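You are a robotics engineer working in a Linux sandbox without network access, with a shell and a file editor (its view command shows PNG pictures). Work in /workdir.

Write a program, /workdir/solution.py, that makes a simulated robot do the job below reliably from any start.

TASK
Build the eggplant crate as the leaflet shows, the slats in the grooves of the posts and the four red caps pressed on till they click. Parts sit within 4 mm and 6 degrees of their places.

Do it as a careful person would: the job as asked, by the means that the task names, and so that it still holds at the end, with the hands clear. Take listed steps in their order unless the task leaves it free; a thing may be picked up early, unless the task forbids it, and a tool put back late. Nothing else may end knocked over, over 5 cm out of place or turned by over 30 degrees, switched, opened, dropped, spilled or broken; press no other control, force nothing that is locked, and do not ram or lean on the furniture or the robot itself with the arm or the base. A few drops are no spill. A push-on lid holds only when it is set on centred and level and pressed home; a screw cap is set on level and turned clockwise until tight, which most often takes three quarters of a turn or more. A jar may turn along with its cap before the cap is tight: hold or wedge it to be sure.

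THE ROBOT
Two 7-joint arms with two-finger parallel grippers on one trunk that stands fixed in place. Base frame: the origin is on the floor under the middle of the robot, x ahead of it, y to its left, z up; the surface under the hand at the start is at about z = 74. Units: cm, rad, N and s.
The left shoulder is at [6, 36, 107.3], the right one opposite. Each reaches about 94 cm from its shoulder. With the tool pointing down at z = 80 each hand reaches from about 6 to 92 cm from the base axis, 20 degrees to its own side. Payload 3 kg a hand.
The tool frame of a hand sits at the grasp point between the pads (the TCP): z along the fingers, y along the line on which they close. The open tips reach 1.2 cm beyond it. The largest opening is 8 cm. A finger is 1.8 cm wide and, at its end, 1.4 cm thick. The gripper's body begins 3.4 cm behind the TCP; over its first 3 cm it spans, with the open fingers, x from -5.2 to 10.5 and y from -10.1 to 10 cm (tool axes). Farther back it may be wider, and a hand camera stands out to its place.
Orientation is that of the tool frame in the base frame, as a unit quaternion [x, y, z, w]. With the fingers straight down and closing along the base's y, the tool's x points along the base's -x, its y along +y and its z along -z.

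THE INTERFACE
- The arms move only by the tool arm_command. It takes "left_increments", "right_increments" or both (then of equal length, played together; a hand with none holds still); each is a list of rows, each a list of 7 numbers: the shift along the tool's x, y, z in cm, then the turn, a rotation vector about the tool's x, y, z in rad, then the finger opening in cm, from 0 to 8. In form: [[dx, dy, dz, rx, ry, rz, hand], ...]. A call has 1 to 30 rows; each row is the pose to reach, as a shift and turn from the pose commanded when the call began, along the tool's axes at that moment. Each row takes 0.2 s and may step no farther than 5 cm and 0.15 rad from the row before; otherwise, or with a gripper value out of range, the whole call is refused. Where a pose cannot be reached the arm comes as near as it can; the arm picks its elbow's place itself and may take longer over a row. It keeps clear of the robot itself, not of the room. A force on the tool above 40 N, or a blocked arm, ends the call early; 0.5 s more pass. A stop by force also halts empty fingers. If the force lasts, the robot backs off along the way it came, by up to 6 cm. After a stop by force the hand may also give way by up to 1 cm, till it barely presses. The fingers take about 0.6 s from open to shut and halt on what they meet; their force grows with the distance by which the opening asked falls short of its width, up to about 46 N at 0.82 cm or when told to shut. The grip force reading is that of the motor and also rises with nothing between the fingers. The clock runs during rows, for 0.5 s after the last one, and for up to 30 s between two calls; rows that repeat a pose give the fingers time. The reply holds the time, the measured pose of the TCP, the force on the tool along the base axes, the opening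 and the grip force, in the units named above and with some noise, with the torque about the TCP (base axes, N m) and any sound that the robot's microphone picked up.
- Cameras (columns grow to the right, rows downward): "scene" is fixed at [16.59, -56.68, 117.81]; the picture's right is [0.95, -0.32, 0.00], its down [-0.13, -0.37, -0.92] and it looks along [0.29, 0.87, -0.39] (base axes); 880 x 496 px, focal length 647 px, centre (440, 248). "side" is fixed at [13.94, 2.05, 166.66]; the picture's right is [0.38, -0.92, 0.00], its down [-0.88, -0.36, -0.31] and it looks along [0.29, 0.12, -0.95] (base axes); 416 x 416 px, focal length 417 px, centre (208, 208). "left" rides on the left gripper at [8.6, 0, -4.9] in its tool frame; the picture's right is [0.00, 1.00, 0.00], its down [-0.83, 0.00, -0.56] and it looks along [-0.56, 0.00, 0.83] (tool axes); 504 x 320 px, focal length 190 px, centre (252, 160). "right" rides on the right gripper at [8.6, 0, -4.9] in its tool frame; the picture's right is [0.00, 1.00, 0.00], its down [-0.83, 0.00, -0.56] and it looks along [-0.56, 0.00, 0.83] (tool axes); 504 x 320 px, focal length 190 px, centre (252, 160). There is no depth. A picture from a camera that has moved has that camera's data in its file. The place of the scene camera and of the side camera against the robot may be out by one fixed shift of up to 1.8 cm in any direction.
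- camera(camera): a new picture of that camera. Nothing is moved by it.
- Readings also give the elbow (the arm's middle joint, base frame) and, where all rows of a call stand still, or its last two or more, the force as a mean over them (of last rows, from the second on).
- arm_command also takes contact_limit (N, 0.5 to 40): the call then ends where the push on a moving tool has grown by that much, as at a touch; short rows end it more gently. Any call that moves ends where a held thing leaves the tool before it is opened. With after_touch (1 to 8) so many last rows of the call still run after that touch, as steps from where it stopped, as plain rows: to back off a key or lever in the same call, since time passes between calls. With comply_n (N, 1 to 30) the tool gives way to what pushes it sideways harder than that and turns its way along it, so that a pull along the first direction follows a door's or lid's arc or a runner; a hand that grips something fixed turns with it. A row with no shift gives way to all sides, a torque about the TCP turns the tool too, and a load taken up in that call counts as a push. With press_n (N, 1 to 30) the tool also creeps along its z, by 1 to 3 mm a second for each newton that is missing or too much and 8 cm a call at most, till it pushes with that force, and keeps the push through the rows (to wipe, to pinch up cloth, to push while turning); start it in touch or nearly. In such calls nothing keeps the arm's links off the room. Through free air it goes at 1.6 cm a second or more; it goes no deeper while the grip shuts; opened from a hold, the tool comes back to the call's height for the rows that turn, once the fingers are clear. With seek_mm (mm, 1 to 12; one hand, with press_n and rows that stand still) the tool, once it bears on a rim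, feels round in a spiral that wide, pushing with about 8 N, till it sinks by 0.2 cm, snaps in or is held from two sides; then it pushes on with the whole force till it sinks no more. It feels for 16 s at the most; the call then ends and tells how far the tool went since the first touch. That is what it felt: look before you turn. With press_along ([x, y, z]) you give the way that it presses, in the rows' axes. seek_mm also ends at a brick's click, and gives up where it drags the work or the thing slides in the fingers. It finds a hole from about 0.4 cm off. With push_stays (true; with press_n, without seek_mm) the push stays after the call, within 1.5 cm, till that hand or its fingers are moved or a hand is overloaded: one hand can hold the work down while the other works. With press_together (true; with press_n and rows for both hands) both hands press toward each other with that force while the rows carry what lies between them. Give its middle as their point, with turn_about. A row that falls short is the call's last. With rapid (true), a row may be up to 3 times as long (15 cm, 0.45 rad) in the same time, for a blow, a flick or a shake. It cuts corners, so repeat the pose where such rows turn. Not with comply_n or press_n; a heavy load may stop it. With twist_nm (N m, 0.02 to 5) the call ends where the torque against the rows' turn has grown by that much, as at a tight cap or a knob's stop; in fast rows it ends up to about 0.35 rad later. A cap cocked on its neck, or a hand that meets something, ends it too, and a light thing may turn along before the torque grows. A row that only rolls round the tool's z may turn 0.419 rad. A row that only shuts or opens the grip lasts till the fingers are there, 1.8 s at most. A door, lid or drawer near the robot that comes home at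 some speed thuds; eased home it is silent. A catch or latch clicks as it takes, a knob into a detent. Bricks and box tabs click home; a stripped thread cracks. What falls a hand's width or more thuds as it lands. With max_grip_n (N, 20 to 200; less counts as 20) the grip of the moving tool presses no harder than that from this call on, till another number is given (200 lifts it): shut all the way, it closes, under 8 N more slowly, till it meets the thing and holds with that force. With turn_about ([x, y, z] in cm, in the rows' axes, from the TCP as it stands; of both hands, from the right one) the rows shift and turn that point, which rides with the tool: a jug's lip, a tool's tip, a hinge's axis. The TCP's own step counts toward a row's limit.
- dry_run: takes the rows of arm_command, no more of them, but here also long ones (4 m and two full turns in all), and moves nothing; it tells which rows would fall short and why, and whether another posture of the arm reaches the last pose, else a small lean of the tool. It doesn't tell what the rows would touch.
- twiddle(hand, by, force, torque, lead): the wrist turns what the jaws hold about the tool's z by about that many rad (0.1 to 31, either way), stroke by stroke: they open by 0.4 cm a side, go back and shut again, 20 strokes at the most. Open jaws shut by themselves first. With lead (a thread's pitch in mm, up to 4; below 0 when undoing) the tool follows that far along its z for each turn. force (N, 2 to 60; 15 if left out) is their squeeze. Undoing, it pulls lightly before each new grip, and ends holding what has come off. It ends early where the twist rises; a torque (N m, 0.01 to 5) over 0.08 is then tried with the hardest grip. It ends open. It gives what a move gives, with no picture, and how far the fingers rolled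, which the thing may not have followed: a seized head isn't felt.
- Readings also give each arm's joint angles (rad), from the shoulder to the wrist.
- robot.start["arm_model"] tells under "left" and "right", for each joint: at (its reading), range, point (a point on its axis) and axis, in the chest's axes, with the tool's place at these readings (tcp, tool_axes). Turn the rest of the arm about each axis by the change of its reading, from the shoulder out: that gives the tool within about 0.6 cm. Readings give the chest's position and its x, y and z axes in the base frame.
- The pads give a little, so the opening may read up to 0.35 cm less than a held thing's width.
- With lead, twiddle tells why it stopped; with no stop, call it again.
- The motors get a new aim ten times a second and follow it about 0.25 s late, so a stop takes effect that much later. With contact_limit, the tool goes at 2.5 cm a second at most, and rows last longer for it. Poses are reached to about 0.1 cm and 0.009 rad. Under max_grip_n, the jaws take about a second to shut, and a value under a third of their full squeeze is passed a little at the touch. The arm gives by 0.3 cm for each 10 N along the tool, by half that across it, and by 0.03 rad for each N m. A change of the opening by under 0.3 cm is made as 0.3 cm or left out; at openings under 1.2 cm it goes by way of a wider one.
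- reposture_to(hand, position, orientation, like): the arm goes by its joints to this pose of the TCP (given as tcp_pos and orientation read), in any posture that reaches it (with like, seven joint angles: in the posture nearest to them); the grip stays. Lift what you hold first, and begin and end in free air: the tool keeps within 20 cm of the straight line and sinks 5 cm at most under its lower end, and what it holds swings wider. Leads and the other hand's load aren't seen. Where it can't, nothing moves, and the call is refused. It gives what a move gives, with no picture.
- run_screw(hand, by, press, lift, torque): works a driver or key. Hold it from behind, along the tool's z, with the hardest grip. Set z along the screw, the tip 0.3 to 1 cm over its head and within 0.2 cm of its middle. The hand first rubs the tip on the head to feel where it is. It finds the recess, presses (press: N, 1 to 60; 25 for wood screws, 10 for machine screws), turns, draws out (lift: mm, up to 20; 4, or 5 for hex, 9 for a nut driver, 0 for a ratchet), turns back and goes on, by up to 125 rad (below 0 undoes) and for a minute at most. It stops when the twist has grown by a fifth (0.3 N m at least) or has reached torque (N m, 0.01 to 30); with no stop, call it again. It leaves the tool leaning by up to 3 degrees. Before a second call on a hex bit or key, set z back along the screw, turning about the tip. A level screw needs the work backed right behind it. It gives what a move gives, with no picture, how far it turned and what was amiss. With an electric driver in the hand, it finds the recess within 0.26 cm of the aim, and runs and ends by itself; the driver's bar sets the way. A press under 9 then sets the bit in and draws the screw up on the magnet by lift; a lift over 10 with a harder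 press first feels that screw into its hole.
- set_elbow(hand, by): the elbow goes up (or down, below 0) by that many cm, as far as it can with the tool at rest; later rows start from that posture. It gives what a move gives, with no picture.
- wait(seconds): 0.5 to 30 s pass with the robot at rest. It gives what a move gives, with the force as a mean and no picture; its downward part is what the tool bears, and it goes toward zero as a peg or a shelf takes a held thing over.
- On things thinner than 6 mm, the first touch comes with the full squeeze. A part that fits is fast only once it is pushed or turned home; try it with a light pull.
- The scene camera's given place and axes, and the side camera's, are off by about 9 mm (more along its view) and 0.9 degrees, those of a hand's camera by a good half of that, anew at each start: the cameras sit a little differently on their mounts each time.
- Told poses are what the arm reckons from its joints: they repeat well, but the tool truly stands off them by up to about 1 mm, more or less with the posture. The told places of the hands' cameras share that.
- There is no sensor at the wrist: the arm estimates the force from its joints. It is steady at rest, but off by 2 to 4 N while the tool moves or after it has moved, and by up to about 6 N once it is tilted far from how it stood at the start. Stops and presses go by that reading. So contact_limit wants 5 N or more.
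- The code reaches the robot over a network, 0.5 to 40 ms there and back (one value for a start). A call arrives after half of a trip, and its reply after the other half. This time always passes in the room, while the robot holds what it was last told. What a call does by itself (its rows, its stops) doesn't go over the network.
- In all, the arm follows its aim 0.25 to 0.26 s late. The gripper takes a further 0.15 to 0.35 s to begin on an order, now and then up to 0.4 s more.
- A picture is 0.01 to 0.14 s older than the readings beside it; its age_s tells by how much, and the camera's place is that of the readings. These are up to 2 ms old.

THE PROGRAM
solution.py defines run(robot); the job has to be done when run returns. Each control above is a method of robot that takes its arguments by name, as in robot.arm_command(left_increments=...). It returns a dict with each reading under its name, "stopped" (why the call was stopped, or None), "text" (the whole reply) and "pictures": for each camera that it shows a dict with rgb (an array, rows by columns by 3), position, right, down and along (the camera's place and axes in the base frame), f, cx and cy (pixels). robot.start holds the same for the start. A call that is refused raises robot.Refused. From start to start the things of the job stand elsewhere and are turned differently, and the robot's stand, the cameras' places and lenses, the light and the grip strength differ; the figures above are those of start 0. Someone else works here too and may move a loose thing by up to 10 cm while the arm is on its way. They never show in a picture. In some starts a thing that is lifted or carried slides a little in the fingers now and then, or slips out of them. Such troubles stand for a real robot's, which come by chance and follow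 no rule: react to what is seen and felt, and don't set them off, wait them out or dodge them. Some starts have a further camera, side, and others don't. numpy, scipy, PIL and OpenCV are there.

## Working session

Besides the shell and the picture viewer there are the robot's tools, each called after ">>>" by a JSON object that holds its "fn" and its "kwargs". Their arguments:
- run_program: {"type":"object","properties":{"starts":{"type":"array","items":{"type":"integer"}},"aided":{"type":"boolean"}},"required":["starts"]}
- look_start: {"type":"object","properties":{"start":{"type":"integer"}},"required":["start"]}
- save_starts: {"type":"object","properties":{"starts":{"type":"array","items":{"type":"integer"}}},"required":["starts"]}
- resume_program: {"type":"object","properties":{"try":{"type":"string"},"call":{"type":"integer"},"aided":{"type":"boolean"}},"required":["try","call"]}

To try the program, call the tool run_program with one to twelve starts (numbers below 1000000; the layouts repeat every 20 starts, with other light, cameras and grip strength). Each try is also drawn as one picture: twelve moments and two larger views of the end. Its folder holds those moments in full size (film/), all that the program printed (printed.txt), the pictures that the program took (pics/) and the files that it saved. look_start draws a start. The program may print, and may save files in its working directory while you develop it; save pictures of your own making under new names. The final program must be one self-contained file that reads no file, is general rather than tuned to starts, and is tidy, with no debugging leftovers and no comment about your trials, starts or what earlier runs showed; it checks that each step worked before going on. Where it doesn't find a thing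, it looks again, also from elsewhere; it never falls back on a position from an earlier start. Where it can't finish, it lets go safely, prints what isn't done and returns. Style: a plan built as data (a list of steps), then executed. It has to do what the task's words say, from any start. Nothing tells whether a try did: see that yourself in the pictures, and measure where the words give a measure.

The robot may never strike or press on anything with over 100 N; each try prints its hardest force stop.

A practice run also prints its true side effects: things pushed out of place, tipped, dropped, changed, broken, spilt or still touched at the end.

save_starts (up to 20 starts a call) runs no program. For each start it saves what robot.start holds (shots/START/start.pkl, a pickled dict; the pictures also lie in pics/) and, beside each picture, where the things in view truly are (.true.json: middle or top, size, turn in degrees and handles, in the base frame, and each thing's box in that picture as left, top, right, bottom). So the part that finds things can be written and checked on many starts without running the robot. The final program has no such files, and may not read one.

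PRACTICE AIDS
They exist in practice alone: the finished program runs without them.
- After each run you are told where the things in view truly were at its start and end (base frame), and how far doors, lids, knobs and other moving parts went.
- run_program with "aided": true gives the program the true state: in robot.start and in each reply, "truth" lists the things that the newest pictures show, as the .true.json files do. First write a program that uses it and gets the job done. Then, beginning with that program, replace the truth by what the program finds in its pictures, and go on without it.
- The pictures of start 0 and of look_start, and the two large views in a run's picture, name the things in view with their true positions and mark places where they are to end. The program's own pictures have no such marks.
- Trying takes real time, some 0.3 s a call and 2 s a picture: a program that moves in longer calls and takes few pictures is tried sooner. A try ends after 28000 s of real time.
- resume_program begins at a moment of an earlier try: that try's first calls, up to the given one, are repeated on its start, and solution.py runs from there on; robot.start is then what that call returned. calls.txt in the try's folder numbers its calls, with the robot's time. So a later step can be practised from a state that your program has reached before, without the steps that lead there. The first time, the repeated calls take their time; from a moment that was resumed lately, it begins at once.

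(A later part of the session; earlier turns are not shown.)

>>> {"fn": "run_program", "kwargs": {"starts": [3,20,21,22,24,25,26,27,28,29], "aided": true}}

```text
start 3: the program crashed; ended at 18 s after 12 calls; force stops 0; side effects: none; picture: runs/006_start3/film.png
truly, at the start (base frame, cm): crate floor middle [58.2, 21.5, 75.6], turned -87.0 degrees; corner post middle [42.0, 29.8, 80.1], turned -79.0 degrees; corner post middle [43.0, 24.5, 80.1], turned 11.0 degrees; corner post middle [44.0, 19.2, 80.1], turned -79.0 degrees; corner post middle [44.9, 13.9, 80.1], turned -169.0 degrees; long slat middle [49.4, 50.7, 77.0], turned 23.0 degrees; short slat middle [49.4, 4.4, 77.0], turned 9.0 degrees; long slat middle [50.7, 47.6, 77.0], turned 23.0 degrees; short slat middle [50.0, 1.1, 77.0], turned 9.0 degrees; long slat middle [52.1, 44.5, 77.0], turned 23.0 degrees; short slat middle [50.5, -2.3, 77.0], turned 9.0 degrees; long slat middle [53.4, 41.4, 77.0], turned 23.0 degrees; short slat middle [51.1, -5.7, 77.0], turned 9.0 degrees; divider middle [51.6, -9.0, 78.9], turned 9.0 degrees; corner cap middle [36.3, 39.9, 74.8], turned 145.0 degrees; corner cap middle [39.1, -2.5, 74.8], turned -55.0 degrees
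truly, at the end (base frame, cm): crate floor middle [58.2, 21.5, 75.6], turned -87.0 degrees; corner post middle [42.0, 29.8, 80.1], turned -79.0 degrees; corner post middle [43.0, 24.5, 80.1], turned 11.0 degrees; corner post middle [44.0, 19.2, 80.1], turned -79.0 degrees; corner post middle [44.9, 13.9, 80.1], turned -169.0 degrees; long slat middle [49.4, 50.7, 77.0], turned 23.0 degrees; short slat middle [49.4, 4.4, 77.0], turned 9.0 degrees; long slat middle [50.7, 47.6, 77.0], turned 23.0 degrees; short slat middle [50.0, 1.1, 77.0], turned 9.0 degrees; long slat middle [52.1, 44.5, 77.0], turned 23.0 degrees; short slat middle [50.5, -2.3, 77.0], turned 9.0 degrees; long slat middle [53.4, 41.4, 77.0], turned 23.0 degrees; short slat middle [51.1, -5.7, 77.0], turned 9.0 degrees; divider middle [51.6, -9.0, 78.9], turned 9.0 degrees; corner cap middle [36.3, 39.9, 74.8], turned 145.0 degrees; corner cap middle [39.1, -2.5, 74.8], turned -55.0 degrees
Traceback (most recent call last):
  File "solution.py", line 48, in run
    view(L,robot,np.array(F)+[dx,dy,0],d,yaw,pitch,0,'floor',96)
    ~~~~^^^^^^^^^^^^^^^^^^^^^^^^^^^^^^^^^^^^^^^^^^^^^^^^^^^^^^^^
  File "solution.py", line 40, in view
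    A.go(p,R);return cam(robot,A.side,tag)
    ~~~~^^^^^
  File "solution.py", line 28, in go
    if l['stopped'] and 'blocked' in l['stopped']: raise RuntimeError(l['stopped'])
                                                   ^^^^^^^^^^^^^^^^^^^^^^^^^^^^^^^^
RuntimeError: stopped in row 15 (left hand): the arm was blocked (forearm on something outside); the commanded pose is now the measured one

start 20: the program crashed; ended at 18 s after 12 calls; force stops 0; side effects: none; picture: runs/006_start20/film.png
truly, at the start (base frame, cm): crate floor middle [54.3, 16.8, 75.6], turned -86.0 degrees; corner post middle [36.4, 22.7, 80.1], turned -92.0 degrees; corner post middle [36.2, 17.3, 80.1], turned -2.0 degrees; corner post middle [36.1, 11.9, 80.1], turned -92.0 degrees; corner post middle [35.9, 6.5, 80.1], turned 178.0 degrees; long slat middle [45.6, 43.6, 77.0], turned -13.0 degrees; short slat middle [39.7, -1.2, 77.0], turned -5.0 degrees; long slat middle [44.8, 40.3, 77.0], turned -13.0 degrees; short slat middle [39.4, -4.6, 77.0], turned -5.0 degrees; long slat middle [44.0, 36.9, 77.0], turned -13.0 degrees; short slat middle [39.1, -7.9, 77.0], turned -5.0 degrees; long slat middle [43.2, 33.6, 77.0], turned -13.0 degrees; short slat middle [38.8, -11.3, 77.0], turned -5.0 degrees; divider middle [38.5, -14.7, 78.9], turned -5.0 degrees; corner cap middle [29.8, 19.1, 75.2], turned -141.0 degrees; corner cap middle [29.7, 34.9, 74.8], turned -82.0 degrees
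truly, at the end (base frame, cm): crate floor middle [54.3, 16.8, 75.6], turned -86.0 degrees; corner post middle [36.4, 22.7, 80.1], turned -92.0 degrees; corner post middle [36.2, 17.3, 80.1], turned -2.0 degrees; corner post middle [36.1, 11.9, 80.1], turned -92.0 degrees; corner post middle [35.9, 6.5, 80.1], turned 178.0 degrees; long slat middle [45.6, 43.6, 77.0], turned -13.0 degrees; short slat middle [39.7, -1.2, 77.0], turned -5.0 degrees; long slat middle [44.8, 40.3, 77.0], turned -13.0 degrees; short slat middle [39.4, -4.6, 77.0], turned -5.0 degrees; long slat middle [44.0, 36.9, 77.0], turned -13.0 degrees; short slat middle [39.1, -7.9, 77.0], turned -5.0 degrees; long slat middle [43.2, 33.6, 77.0], turned -13.0 degrees; short slat middle [38.8, -11.3, 77.0], turned -5.0 degrees; divider middle [38.5, -14.7, 78.9], turned -5.0 degrees; corner cap middle [29.8, 19.1, 75.2], turned -141.0 degrees; corner cap middle [29.7, 34.9, 74.8], turned -82.0 degrees
Traceback (most recent call last):
  File "solution.py", line 48, in run
    view(L,robot,np.array(F)+[dx,dy,0],d,yaw,pitch,0,'floor',96)
    ~~~~^^^^^^^^^^^^^^^^^^^^^^^^^^^^^^^^^^^^^^^^^^^^^^^^^^^^^^^^
  File "solution.py", line 40, in view
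    A.go(p,R);return cam(robot,A.side,tag)
    ~~~~^^^^^
  File "solution.py", line 28, in go
    if l['stopped'] and 'blocked' in l['stopped']: raise RuntimeError(l['stopped'])
                                                   ^^^^^^^^^^^^^^^^^^^^^^^^^^^^^^^^
RuntimeError: stopped in row 14 (left hand): the arm was blocked (forearm on something outside); the commanded pose is now the measured one

start 21: the program crashed; ended at 17 s after 12 calls; force stops 0; side effects: none; picture: runs/006_start21/film.png
truly, at the start (base frame, cm): crate floor middle [51.1, 14.4, 75.6], turned -89.0 degrees; corner post middle [38.2, 23.8, 80.1], turned -96.0 degrees; corner post middle [37.6, 18.4, 80.1], turned -6.0 degrees; corner post middle [37.1, 13.0, 80.1], turned -96.0 degrees; corner post middle [36.5, 7.6, 80.1], turned 174.0 degrees; long slat middle [47.9, 45.3, 77.0], turned 11.0 degrees; short slat middle [46.8, -1.6, 77.0], turned -4.0 degrees; long slat middle [48.5, 41.9, 77.0], turned 11.0 degrees; short slat middle [46.5, -5.0, 77.0], turned -4.0 degrees; long slat middle [49.2, 38.6, 77.0], turned 11.0 degrees; short slat middle [46.3, -8.4, 77.0], turned -4.0 degrees; long slat middle [49.8, 35.2, 77.0], turned 11.0 degrees; short slat middle [46.0, -11.8, 77.0], turned -4.0 degrees; divider middle [45.8, -15.1, 78.9], turned -4.0 degrees; corner cap middle [33.8, 32.8, 74.8], turned 101.0 degrees; corner cap middle [29.5, 19.9, 75.2], turned -40.0 degrees
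truly, at the end (base frame, cm): crate floor middle [51.1, 14.4, 75.6], turned -89.0 degrees; corner post middle [38.2, 23.8, 80.1], turned -96.0 degrees; corner post middle [37.6, 18.4, 80.1], turned -6.0 degrees; corner post middle [37.1, 13.0, 80.1], turned -96.0 degrees; corner post middle [36.5, 7.6, 80.1], turned 174.0 degrees; long slat middle [47.9, 45.3, 77.0], turned 11.0 degrees; short slat middle [46.8, -1.6, 77.0], turned -4.0 degrees; long slat middle [48.5, 41.9, 77.0], turned 11.0 degrees; short slat middle [46.5, -5.0, 77.0], turned -4.0 degrees; long slat middle [49.2, 38.6, 77.0], turned 11.0 degrees; short slat middle [46.3, -8.4, 77.0], turned -4.0 degrees; long slat middle [49.8, 35.2, 77.0], turned 11.0 degrees; short slat middle [46.0, -11.8, 77.0], turned -4.0 degrees; divider middle [45.8, -15.1, 78.9], turned -4.0 degrees; corner cap middle [33.8, 32.8, 74.8], turned 101.0 degrees; corner cap middle [29.5, 19.9, 75.2], turned -40.0 degrees
Traceback (most recent call last):
  File "solution.py", line 48, in run
    view(L,robot,np.array(F)+[dx,dy,0],d,yaw,pitch,0,'floor',96)
    ~~~~^^^^^^^^^^^^^^^^^^^^^^^^^^^^^^^^^^^^^^^^^^^^^^^^^^^^^^^^
  File "solution.py", line 40, in view
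    A.go(p,R);return cam(robot,A.side,tag)
    ~~~~^^^^^
  File "solution.py", line 28, in go
    if l['stopped'] and 'blocked' in l['stopped']: raise RuntimeError(l['stopped'])
                                                   ^^^^^^^^^^^^^^^^^^^^^^^^^^^^^^^^
RuntimeError: stopped in row 15 (left hand): the arm was blocked (forearm on something outside); the commanded pose is now the measured one

start 22: the program crashed; ended at 19 s after 12 calls; force stops 0; side effects: none; picture: runs/006_start22/film.png
truly, at the start (base frame, cm): crate floor middle [56.0, 22.1, 75.6], turned -88.0 degrees; corner post middle [41.9, 29.2, 80.1], turned -91.0 degrees; corner post middle [41.8, 23.8, 80.1], turned -1.0 degrees; corner post middle [41.8, 18.4, 80.1], turned -91.0 degrees; corner post middle [41.7, 13.0, 80.1], turned 179.0 degrees; long slat middle [53.8, 50.9, 77.0], turned -4.0 degrees; short slat middle [49.1, 6.7, 77.0], turned 4.0 degrees; long slat middle [53.5, 47.5, 77.0], turned -4.0 degrees; short slat middle [49.3, 3.3, 77.0], turned 4.0 degrees; long slat middle [53.3, 44.1, 77.0], turned -4.0 degrees; short slat middle [49.6, -0.1, 77.0], turned 4.0 degrees; long slat middle [53.1, 40.7, 77.0], turned -4.0 degrees; short slat middle [49.8, -3.5, 77.0], turned 4.0 degrees; divider middle [50.0, -6.9, 78.9], turned 4.0 degrees; corner cap middle [34.3, 7.7, 74.8], turned -97.0 degrees; corner cap middle [36.2, 2.4, 74.8], turned 95.0 degrees
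truly, at the end (base frame, cm): crate floor middle [56.0, 22.1, 75.6], turned -88.0 degrees; corner post middle [41.9, 29.2, 80.1], turned -91.0 degrees; corner post middle [41.8, 23.8, 80.1], turned -1.0 degrees; corner post middle [41.8, 18.4, 80.1], turned -91.0 degrees; corner post middle [41.7, 13.0, 80.1], turned 179.0 degrees; long slat middle [53.8, 50.9, 77.0], turned -4.0 degrees; short slat middle [49.1, 6.7, 77.0], turned 4.0 degrees; long slat middle [53.5, 47.5, 77.0], turned -4.0 degrees; short slat middle [49.3, 3.3, 77.0], turned 4.0 degrees; long slat middle [53.3, 44.1, 77.0], turned -4.0 degrees; short slat middle [49.6, -0.1, 77.0], turned 4.0 degrees; long slat middle [53.1, 40.7, 77.0], turned -4.0 degrees; short slat middle [49.8, -3.5, 77.0], turned 4.0 degrees; divider middle [50.0, -6.9, 78.9], turned 4.0 degrees; corner cap middle [34.3, 7.7, 74.8], turned -97.0 degrees; corner cap middle [36.2, 2.4, 74.8], turned 95.0 degrees
Traceback (most recent call last):
  File "solution.py", line 48, in run
    view(L,robot,np.array(F)+[dx,dy,0],d,yaw,pitch,0,'floor',96)
    ~~~~^^^^^^^^^^^^^^^^^^^^^^^^^^^^^^^^^^^^^^^^^^^^^^^^^^^^^^^^
  File "solution.py", line 40, in view
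    A.go(p,R);return cam(robot,A.side,tag)
    ~~~~^^^^^
  File "solution.py", line 28, in go
    if l['stopped'] and 'blocked' in l['stopped']: raise RuntimeError(l['stopped'])
                                                   ^^^^^^^^^^^^^^^^^^^^^^^^^^^^^^^^
RuntimeError: stopped in row 14 (left hand): the arm was blocked (forearm on something outside); the commanded pose is now the measured one

start 24: the program crashed; ended at 17 s after 12 calls; force stops 0; side effects: none; picture: runs/006_start24/film.png
truly, at the start (base frame, cm): crate floor middle [51.0, 14.3, 75.6], turned -92.0 degrees; corner post middle [36.9, 22.4, 80.1], turned -88.0 degrees; corner post middle [37.1, 17.0, 80.1], turned 2.0 degrees; corner post middle [37.2, 11.6, 80.1], turned -88.0 degrees; corner post middle [37.4, 6.2, 80.1], turned -178.0 degrees; long slat middle [53.8, 41.7, 77.0], turned -16.0 degrees; short slat middle [54.2, -4.8, 77.0], turned -6.0 degrees; long slat middle [52.8, 38.5, 77.0], turned -16.0 degrees; short slat middle [53.8, -8.2, 77.0], turned -6.0 degrees; long slat middle [51.9, 35.2, 77.0], turned -16.0 degrees; short slat middle [53.5, -11.6, 77.0], turned -6.0 degrees; long slat middle [50.9, 31.9, 77.0], turned -16.0 degrees; short slat middle [53.1, -14.9, 77.0], turned -6.0 degrees; divider middle [52.7, -18.3, 78.9], turned -6.0 degrees; corner cap middle [36.4, 43.7, 74.8], turned 88.0 degrees; corner cap middle [37.1, 36.9, 74.8], turned -112.0 degrees
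truly, at the end (base frame, cm): crate floor middle [51.0, 14.3, 75.6], turned -92.0 degrees; corner post middle [36.9, 22.4, 80.1], turned -88.0 degrees; corner post middle [37.1, 17.0, 80.1], turned 2.0 degrees; corner post middle [37.2, 11.6, 80.1], turned -88.0 degrees; corner post middle [37.4, 6.2, 80.1], turned -178.0 degrees; long slat middle [53.8, 41.7, 77.0], turned -16.0 degrees; short slat middle [54.2, -4.8, 77.0], turned -6.0 degrees; long slat middle [52.8, 38.5, 77.0], turned -16.0 degrees; short slat middle [53.8, -8.2, 77.0], turned -6.0 degrees; long slat middle [51.9, 35.2, 77.0], turned -16.0 degrees; short slat middle [53.5, -11.6, 77.0], turned -6.0 degrees; long slat middle [50.9, 31.9, 77.0], turned -16.0 degrees; short slat middle [53.1, -14.9, 77.0], turned -6.0 degrees; divider middle [52.7, -18.3, 78.9], turned -6.0 degrees; corner cap middle [36.4, 43.7, 74.8], turned 88.0 degrees; corner cap middle [37.1, 36.9, 74.8], turned -112.0 degrees
Traceback (most recent call last):
  File "solution.py", line 48, in run
    view(L,robot,np.array(F)+[dx,dy,0],d,yaw,pitch,0,'floor',96)
    ~~~~^^^^^^^^^^^^^^^^^^^^^^^^^^^^^^^^^^^^^^^^^^^^^^^^^^^^^^^^
  File "solution.py", line 40, in view
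    A.go(p,R);return cam(robot,A.side,tag)
    ~~~~^^^^^
  File "solution.py", line 28, in go
    if l['stopped'] and 'blocked' in l['stopped']: raise RuntimeError(l['stopped'])
                                                   ^^^^^^^^^^^^^^^^^^^^^^^^^^^^^^^^
RuntimeError: stopped in row 15 (left hand): the arm was blocked (forearm on something outside); the commanded pose is now the measured one

start 25: the program crashed; ended at 18 s after 12 calls; force stops 0; side effects: none; picture: runs/006_start25/film.png
truly, at the start (base frame, cm): crate floor middle [53.1, 20.0, 75.6], turned -88.0 degrees; corner post middle [40.2, 28.4, 80.1], turned -90.0 degrees; corner post middle [40.2, 23.0, 80.1], turned 0.0 degrees; corner post middle [40.2, 17.6, 80.1], turned -90.0 degrees; corner post middle [40.3, 12.2, 80.1], turned -180.0 degrees; long slat middle [51.1, 50.0, 77.0], turned 8.0 degrees; short slat middle [54.3, 4.7, 77.0], turned 1.0 degrees; long slat middle [51.6, 46.6, 77.0], turned 8.0 degrees; short slat middle [54.4, 1.3, 77.0], turned 1.0 degrees; long slat middle [52.0, 43.2, 77.0], turned 8.0 degrees; short slat middle [54.4, -2.1, 77.0], turned 1.0 degrees; long slat middle [52.5, 39.9, 77.0], turned 8.0 degrees; short slat middle [54.5, -5.5, 77.0], turned 1.0 degrees; divider middle [54.5, -8.9, 78.9], turned 1.0 degrees; corner cap middle [32.7, 22.7, 75.2], turned 94.0 degrees; corner cap middle [38.1, 48.7, 74.8], turned -164.0 degrees
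truly, at the end (base frame, cm): crate floor middle [53.1, 20.0, 75.6], turned -88.0 degrees; corner post middle [40.2, 28.4, 80.1], turned -90.0 degrees; corner post middle [40.2, 23.0, 80.1], turned 0.0 degrees; corner post middle [40.2, 17.6, 80.1], turned -90.0 degrees; corner post middle [40.3, 12.2, 80.1], turned -180.0 degrees; long slat middle [51.1, 50.0, 77.0], turned 8.0 degrees; short slat middle [54.3, 4.7, 77.0], turned 1.0 degrees; long slat middle [51.6, 46.6, 77.0], turned 8.0 degrees; short slat middle [54.4, 1.3, 77.0], turned 1.0 degrees; long slat middle [52.0, 43.2, 77.0], turned 8.0 degrees; short slat middle [54.4, -2.1, 77.0], turned 1.0 degrees; long slat middle [52.5, 39.9, 77.0], turned 8.0 degrees; short slat middle [54.5, -5.5, 77.0], turned 1.0 degrees; divider middle [54.5, -8.9, 78.9], turned 1.0 degrees; corner cap middle [32.7, 22.7, 75.2], turned 94.0 degrees; corner cap middle [38.1, 48.7, 74.8], turned -164.0 degrees
Traceback (most recent call last):
  File "solution.py", line 48, in run
    view(L,robot,np.array(F)+[dx,dy,0],d,yaw,pitch,0,'floor',96)
    ~~~~^^^^^^^^^^^^^^^^^^^^^^^^^^^^^^^^^^^^^^^^^^^^^^^^^^^^^^^^
  File "solution.py", line 40, in view
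    A.go(p,R);return cam(robot,A.side,tag)
    ~~~~^^^^^
  File "solution.py", line 28, in go
    if l['stopped'] and 'blocked' in l['stopped']: raise RuntimeError(l['stopped'])
                                                   ^^^^^^^^^^^^^^^^^^^^^^^^^^^^^^^^
RuntimeError: stopped in row 15 (left hand): the arm was blocked (forearm on something outside); the commanded pose is now the measured one

start 26: the program crashed; ended at 17 s after 12 calls; force stops 0; side effects: none; picture: runs/006_start26/film.png
truly, at the start (base frame, cm): crate floor middle [53.4, 14.7, 75.6], turned -84.0 degrees; corner post middle [38.0, 23.9, 80.1], turned -93.0 degrees; corner post middle [37.7, 18.5, 80.1], turned -3.0 degrees; corner post middle [37.5, 13.1, 80.1], turned -93.0 degrees; corner post middle [37.2, 7.7, 80.1], turned 177.0 degrees; long slat middle [50.8, 44.9, 77.0], turned -8.0 degrees; short slat middle [48.3, -4.7, 77.0], turned 25.0 degrees; long slat middle [50.3, 41.5, 77.0], turned -8.0 degrees; short slat middle [49.7, -7.7, 77.0], turned 25.0 degrees; long slat middle [49.9, 38.2, 77.0], turned -8.0 degrees; short slat middle [51.2, -10.8, 77.0], turned 25.0 degrees; long slat middle [49.4, 34.8, 77.0], turned -8.0 degrees; short slat middle [52.7, -13.9, 77.0], turned 25.0 degrees; divider middle [54.1, -16.9, 78.9], turned 25.0 degrees; corner cap middle [33.6, 36.0, 74.8], turned 34.0 degrees; corner cap middle [29.0, 14.7, 75.1], turned -6.0 degrees
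truly, at the end (base frame, cm): crate floor middle [53.4, 14.7, 75.6], turned -84.0 degrees; corner post middle [38.0, 23.9, 80.1], turned -93.0 degrees; corner post middle [37.7, 18.5, 80.1], turned -3.0 degrees; corner post middle [37.5, 13.1, 80.1], turned -93.0 degrees; corner post middle [37.2, 7.7, 80.1], turned 177.0 degrees; long slat middle [50.8, 44.9, 77.0], turned -8.0 degrees; short slat middle [48.3, -4.7, 77.0], turned 25.0 degrees; long slat middle [50.3, 41.5, 77.0], turned -8.0 degrees; short slat middle [49.7, -7.7, 77.0], turned 25.0 degrees; long slat middle [49.9, 38.2, 77.0], turned -8.0 degrees; short slat middle [51.2, -10.8, 77.0], turned 25.0 degrees; long slat middle [49.4, 34.8, 77.0], turned -8.0 degrees; short slat middle [52.7, -13.9, 77.0], turned 25.0 degrees; divider middle [54.1, -16.9, 78.9], turned 25.0 degrees; corner cap middle [33.6, 36.0, 74.8], turned 34.0 degrees; corner cap middle [29.0, 14.7, 75.1], turned -6.0 degrees
Traceback (most recent call last):
  File "solution.py", line 48, in run
    view(L,robot,np.array(F)+[dx,dy,0],d,yaw,pitch,0,'floor',96)
    ~~~~^^^^^^^^^^^^^^^^^^^^^^^^^^^^^^^^^^^^^^^^^^^^^^^^^^^^^^^^
  File "solution.py", line 40, in view
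    A.go(p,R);return cam(robot,A.side,tag)
    ~~~~^^^^^
  File "solution.py", line 28, in go
    if l['stopped'] and 'blocked' in l['stopped']: raise RuntimeError(l['stopped'])
                                                   ^^^^^^^^^^^^^^^^^^^^^^^^^^^^^^^^
RuntimeError: stopped in row 15 (left hand): the arm was blocked (forearm on something outside); the commanded pose is now the measured one

start 27: the program crashed; ended at 17 s after 12 calls; force stops 0; side effects: none; picture: runs/006_start27/film.png
truly, at the start (base frame, cm): crate floor middle [52.2, 19.3, 75.6], turned 178.0 degrees; corner post middle [36.5, 23.8, 80.1], turned -90.0 degrees; corner post middle [36.5, 18.4, 80.1], turned 0.0 degrees; corner post middle [36.5, 13.0, 80.1], turned -90.0 degrees; corner post middle [36.5, 7.6, 80.1], turned -180.0 degrees; long slat middle [43.8, 42.2, 77.0], turned -1.0 degrees; short slat middle [51.4, -2.0, 77.0], turned -2.0 degrees; long slat middle [43.7, 38.8, 77.0], turned -1.0 degrees; short slat middle [51.3, -5.4, 77.0], turned -2.0 degrees; long slat middle [43.7, 35.4, 77.0], turned -1.0 degrees; short slat middle [51.2, -8.8, 77.0], turned -2.0 degrees; long slat middle [43.6, 32.0, 77.0], turned -1.0 degrees; short slat middle [51.1, -12.2, 77.0], turned -2.0 degrees; divider middle [51.0, -15.6, 78.9], turned -2.0 degrees; corner cap middle [32.4, 48.1, 74.8], turned -174.0 degrees; corner cap middle [30.6, 34.7, 74.8], turned -12.0 degrees
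truly, at the end (base frame, cm): crate floor middle [52.2, 19.3, 75.6], turned 178.0 degrees; corner post middle [36.5, 23.8, 80.1], turned -90.0 degrees; corner post middle [36.5, 18.4, 80.1], turned 0.0 degrees; corner post middle [36.5, 13.0, 80.1], turned -90.0 degrees; corner post middle [36.5, 7.6, 80.1], turned -180.0 degrees; long slat middle [43.8, 42.2, 77.0], turned -1.0 degrees; short slat middle [51.4, -2.0, 77.0], turned -2.0 degrees; long slat middle [43.7, 38.8, 77.0], turned -1.0 degrees; short slat middle [51.3, -5.4, 77.0], turned -2.0 degrees; long slat middle [43.7, 35.4, 77.0], turned -1.0 degrees; short slat middle [51.2, -8.8, 77.0], turned -2.0 degrees; long slat middle [43.6, 32.0, 77.0], turned -1.0 degrees; short slat middle [51.1, -12.2, 77.0], turned -2.0 degrees; divider middle [51.0, -15.6, 78.9], turned -2.0 degrees; corner cap middle [32.4, 48.1, 74.8], turned -174.0 degrees; corner cap middle [30.6, 34.7, 74.8], turned -12.0 degrees
Traceback (most recent call last):
  File "solution.py", line 48, in run
    view(L,robot,np.array(F)+[dx,dy,0],d,yaw,pitch,0,'floor',96)
    ~~~~^^^^^^^^^^^^^^^^^^^^^^^^^^^^^^^^^^^^^^^^^^^^^^^^^^^^^^^^
  File "solution.py", line 40, in view
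    A.go(p,R);return cam(robot,A.side,tag)
    ~~~~^^^^^
  File "solution.py", line 28, in go
    if l['stopped'] and 'blocked' in l['stopped']: raise RuntimeError(l['stopped'])
                                                   ^^^^^^^^^^^^^^^^^^^^^^^^^^^^^^^^
RuntimeError: stopped in row 14 (left hand): the arm was blocked (forearm on something outside); the commanded pose is now the measured one

start 28: the program crashed; ended at 18 s after 12 calls; force stops 0; side effects: none; picture: runs/006_start28/film.png
truly, at the start (base frame, cm): crate floor middle [72.6, 14.5, 75.6], turned -88.0 degrees; corner post middle [56.0, 23.9, 80.1], turned -94.0 degrees; corner post middle [55.6, 18.6, 80.1], turned -4.0 degrees; corner post middle [55.3, 13.2, 80.1], turned -94.0 degrees; corner post middle [55.0, 7.8, 80.1], turned 176.0 degrees; long slat middle [65.8, 41.4, 77.0], turned 1.0 degrees; short slat middle [74.8, -0.6, 77.0], turned -7.0 degrees; long slat middle [65.9, 38.0, 77.0], turned 1.0 degrees; short slat middle [74.4, -4.0, 77.0], turned -7.0 degrees; long slat middle [65.9, 34.6, 77.0], turned 1.0 degrees; short slat middle [74.0, -7.4, 77.0], turned -7.0 degrees; long slat middle [66.0, 31.2, 77.0], turned 1.0 degrees; short slat middle [73.6, -10.8, 77.0], turned -7.0 degrees; divider middle [73.2, -14.1, 78.9], turned -7.0 degrees; corner cap middle [76.6, 48.4, 74.8], turned -167.0 degrees; corner cap middle [50.5, 6.9, 75.2], turned 98.0 degrees
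truly, at the end (base frame, cm): crate floor middle [72.6, 14.5, 75.6], turned -88.0 degrees; corner post middle [56.0, 23.9, 80.1], turned -94.0 degrees; corner post middle [55.6, 18.6, 80.1], turned -4.0 degrees; corner post middle [55.3, 13.2, 80.1], turned -94.0 degrees; corner post middle [55.0, 7.8, 80.1], turned 176.0 degrees; long slat middle [65.8, 41.4, 77.0], turned 1.0 degrees; short slat middle [74.8, -0.6, 77.0], turned -7.0 degrees; long slat middle [65.9, 38.0, 77.0], turned 1.0 degrees; short slat middle [74.4, -4.0, 77.0], turned -7.0 degrees; long slat middle [65.9, 34.6, 77.0], turned 1.0 degrees; short slat middle [74.0, -7.4, 77.0], turned -7.0 degrees; long slat middle [66.0, 31.2, 77.0], turned 1.0 degrees; short slat middle [73.6, -10.8, 77.0], turned -7.0 degrees; divider middle [73.2, -14.1, 78.9], turned -7.0 degrees; corner cap middle [76.6, 48.4, 74.8], turned -167.0 degrees; corner cap middle [50.5, 6.9, 75.2], turned 98.0 degrees
Traceback (most recent call last):
  File "solution.py", line 48, in run
    view(L,robot,np.array(F)+[dx,dy,0],d,yaw,pitch,0,'floor',96)
    ~~~~^^^^^^^^^^^^^^^^^^^^^^^^^^^^^^^^^^^^^^^^^^^^^^^^^^^^^^^^
  File "solution.py", line 40, in view
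    A.go(p,R);return cam(robot,A.side,tag)
    ~~~~^^^^^
  File "solution.py", line 28, in go
    if l['stopped'] and 'blocked' in l['stopped']: raise RuntimeError(l['stopped'])
                                                   ^^^^^^^^^^^^^^^^^^^^^^^^^^^^^^^^
RuntimeError: stopped in row 15 (left hand): the arm was blocked; the commanded pose is now the measured one

start 29: the program crashed; ended at 18 s after 12 calls; force stops 0; side effects: none; picture: runs/006_start29/film.png
truly, at the start (base frame, cm): crate floor middle [69.6, 24.8, 75.6], turned -97.0 degrees; corner post middle [52.1, 33.5, 80.1], turned -90.0 degrees; corner post middle [52.2, 28.1, 80.1], turned 0.0 degrees; corner post middle [52.2, 22.7, 80.1], turned -90.0 degrees; corner post middle [52.3, 17.3, 80.1], turned -180.0 degrees; long slat middle [60.0, 55.5, 77.0], turned 7.0 degrees; short slat middle [56.7, 9.7, 77.0], turned 0.0 degrees; long slat middle [60.4, 52.1, 77.0], turned 7.0 degrees; short slat middle [56.7, 6.3, 77.0], turned 0.0 degrees; long slat middle [60.8, 48.7, 77.0], turned 7.0 degrees; short slat middle [56.7, 2.9, 77.0], turned 0.0 degrees; long slat middle [61.2, 45.4, 77.0], turned 7.0 degrees; short slat middle [56.7, -0.5, 77.0], turned 0.0 degrees; divider middle [56.7, -3.9, 78.9], turned 0.0 degrees; corner cap middle [44.6, 46.4, 74.8], turned 55.0 degrees; corner cap middle [45.1, 32.4, 75.2], turned 38.0 degrees
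truly, at the end (base frame, cm): crate floor middle [69.6, 24.8, 75.6], turned -97.0 degrees; corner post middle [52.1, 33.5, 80.1], turned -90.0 degrees; corner post middle [52.2, 28.1, 80.1], turned 0.0 degrees; corner post middle [52.2, 22.7, 80.1], turned -90.0 degrees; corner post middle [52.3, 17.3, 80.1], turned -180.0 degrees; long slat middle [60.0, 55.5, 77.0], turned 7.0 degrees; short slat middle [56.7, 9.7, 77.0], turned 0.0 degrees; long slat middle [60.4, 52.1, 77.0], turned 7.0 degrees; short slat middle [56.7, 6.3, 77.0], turned 0.0 degrees; long slat middle [60.8, 48.7, 77.0], turned 7.0 degrees; short slat middle [56.7, 2.9, 77.0], turned 0.0 degrees; long slat middle [61.2, 45.4, 77.0], turned 7.0 degrees; short slat middle [56.7, -0.5, 77.0], turned 0.0 degrees; divider middle [56.7, -3.9, 78.9], turned 0.0 degrees; corner cap middle [44.6, 46.4, 74.8], turned 55.0 degrees; corner cap middle [45.1, 32.4, 75.2], turned 38.0 degrees
Traceback (most recent call last):
  File "solution.py", line 48, in run
    view(L,robot,np.array(F)+[dx,dy,0],d,yaw,pitch,0,'floor',96)
    ~~~~^^^^^^^^^^^^^^^^^^^^^^^^^^^^^^^^^^^^^^^^^^^^^^^^^^^^^^^^
  File "solution.py", line 40, in view
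    A.go(p,R);return cam(robot,A.side,tag)
    ~~~~^^^^^
  File "solution.py", line 28, in go
    if l['stopped'] and 'blocked' in l['stopped']: raise RuntimeError(l['stopped'])
                                                   ^^^^^^^^^^^^^^^^^^^^^^^^^^^^^^^^
RuntimeError: stopped in row 14 (left hand): the arm was blocked (forearm on something outside); the commanded pose is now the measured one
```

```bash
cd /workdir; ls; ls runs | head -50; wc -l src/*.py *.py; cat base_exp.py
```

```text
base_exp.py
fix3.pkl
mont.py
pics
runs
shots
solution.py
src
start0
t1.py
t2.py
t3.py
t4.py
t5.py
t6.py
v
002_start0
003_start0
004_start0
005_start3
006_start20
006_start21
006_start22
006_start24
006_start25
006_start26
006_start27
006_start28
006_start29
006_start3
  156 src/v0.py
   76 src/v1.py
   40 base_exp.py
   13 mont.py
   56 solution.py
   15 t1.py
   27 t2.py
   18 t3.py
   29 t4.py
   10 t5.py
   20 t6.py
  460 total
import numpy as np, time, pickle
from scipy.spatial.transform import Rotation as Rot
DOWN=np.array([[-1.,0,0],[0,1,0],[0,0,-1]])
def rot(a,d): return Rot.from_euler(a,d,degrees=True).as_matrix()
def ori(yaw=0,pitch=0,roll=0):
    return rot('z',yaw)@DOWN@rot('y',pitch)@rot('x',roll)
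class Arm:
    def __init__(s,robot,side):
        s.r=robot;s.side=side;s.last=robot.start
        s.p=np.array(s.last[side+'_tcp_pos'],float);s.R=Rot.from_quat(s.last[side+'_orientation']).as_matrix();s.g=8.
    def sync(s):
        s.p=np.array(s.last[s.side+'_tcp_pos'],float);s.R=Rot.from_quat(s.last[s.side+'_orientation']).as_matrix()
    def go(s,p=None,R=None,g=None,step=4.,hold=2,**kw):
        p=s.p if p is None else np.array(p,float);R=s.R if R is None else R;g=s.g if g is None else g
        d=s.R.T@(p-s.p);rv=Rot.from_matrix(s.R.T@R).as_rotvec()
        n=int(max(1,np.ceil(np.linalg.norm(d)/step),np.ceil(np.linalg.norm(rv)/0.14)))
        rows=[[*(d*k/n),*(rv*k/n),g] for k in range(1,n+1)]
        rows+= [rows[-1]]*hold
        t=time.time()
        s.last=l=s.r.arm_command(**{s.side+'_increments':[[float(v) for v in r] for r in rows]},**kw)
        s.p=p;s.R=R;s.g=g
        e=np.array(s.last[s.side+'_tcp_pos'])-p
        er=Rot.from_matrix(R.T@Rot.from_quat(s.last[s.side+'_orientation']).as_matrix()).as_rotvec()
        if VERB: print(s.side[0],p.round(2),'err',e.round(2),er.round(3),l['stopped'],'F',l.get(s.side+'_mean force',l[s.side+'_ft_force']),'g',l[s.side+'_grip_width'],l[s.side+'_gripper_force'],'t',l['clock'],{k:v for k,v in l.items() if not k.startswith(('left','right','chest')) and k not in('text','truth','pictures','stopped','clock')})
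        if VERB: print("      q",l[s.side+'_joint angles'],'elbow',l[s.side+'_elbow'])
        log.append((s.side,p,R,{k:v for k,v in l.items() if k!='pictures'}))
        if l['stopped'] or kw.get('press_n') or kw.get('comply_n'): s.sync()
        if l['stopped'] and 'blocked' in l['stopped']: raise RuntimeError(l['stopped'])
        if abs(l[s.side+'_elbow'][1])>46:
            s.last=l=s.r.set_elbow(hand=s.side,by=20); print('   set_elbow ->',l[s.side+'_elbow'],l[s.side+'_joint angles'],l['clock'],l['text'].split('\n')[-3:])
        return s.last
shots=[];log=[];VERB=False
def cam(robot,c='left',tag=''):
    r=robot.camera(camera=c);r['tag']=tag;r['state']=log[-1][3];shots.append(r);return r

CAM=np.array([8.6,0,-4.9]);AX=np.array([-0.5625,0,0.8268])
def view(A,robot,tgt,dist,yaw,pitch=0,roll=0,tag='',zmin=87.5):
    R=ori(yaw,pitch,roll);p=np.array(tgt,float)-R@(AX*dist)-R@CAM
    p[2]=max(p[2],zmin)
    A.go(p,R);return cam(robot,A.side,tag)
```

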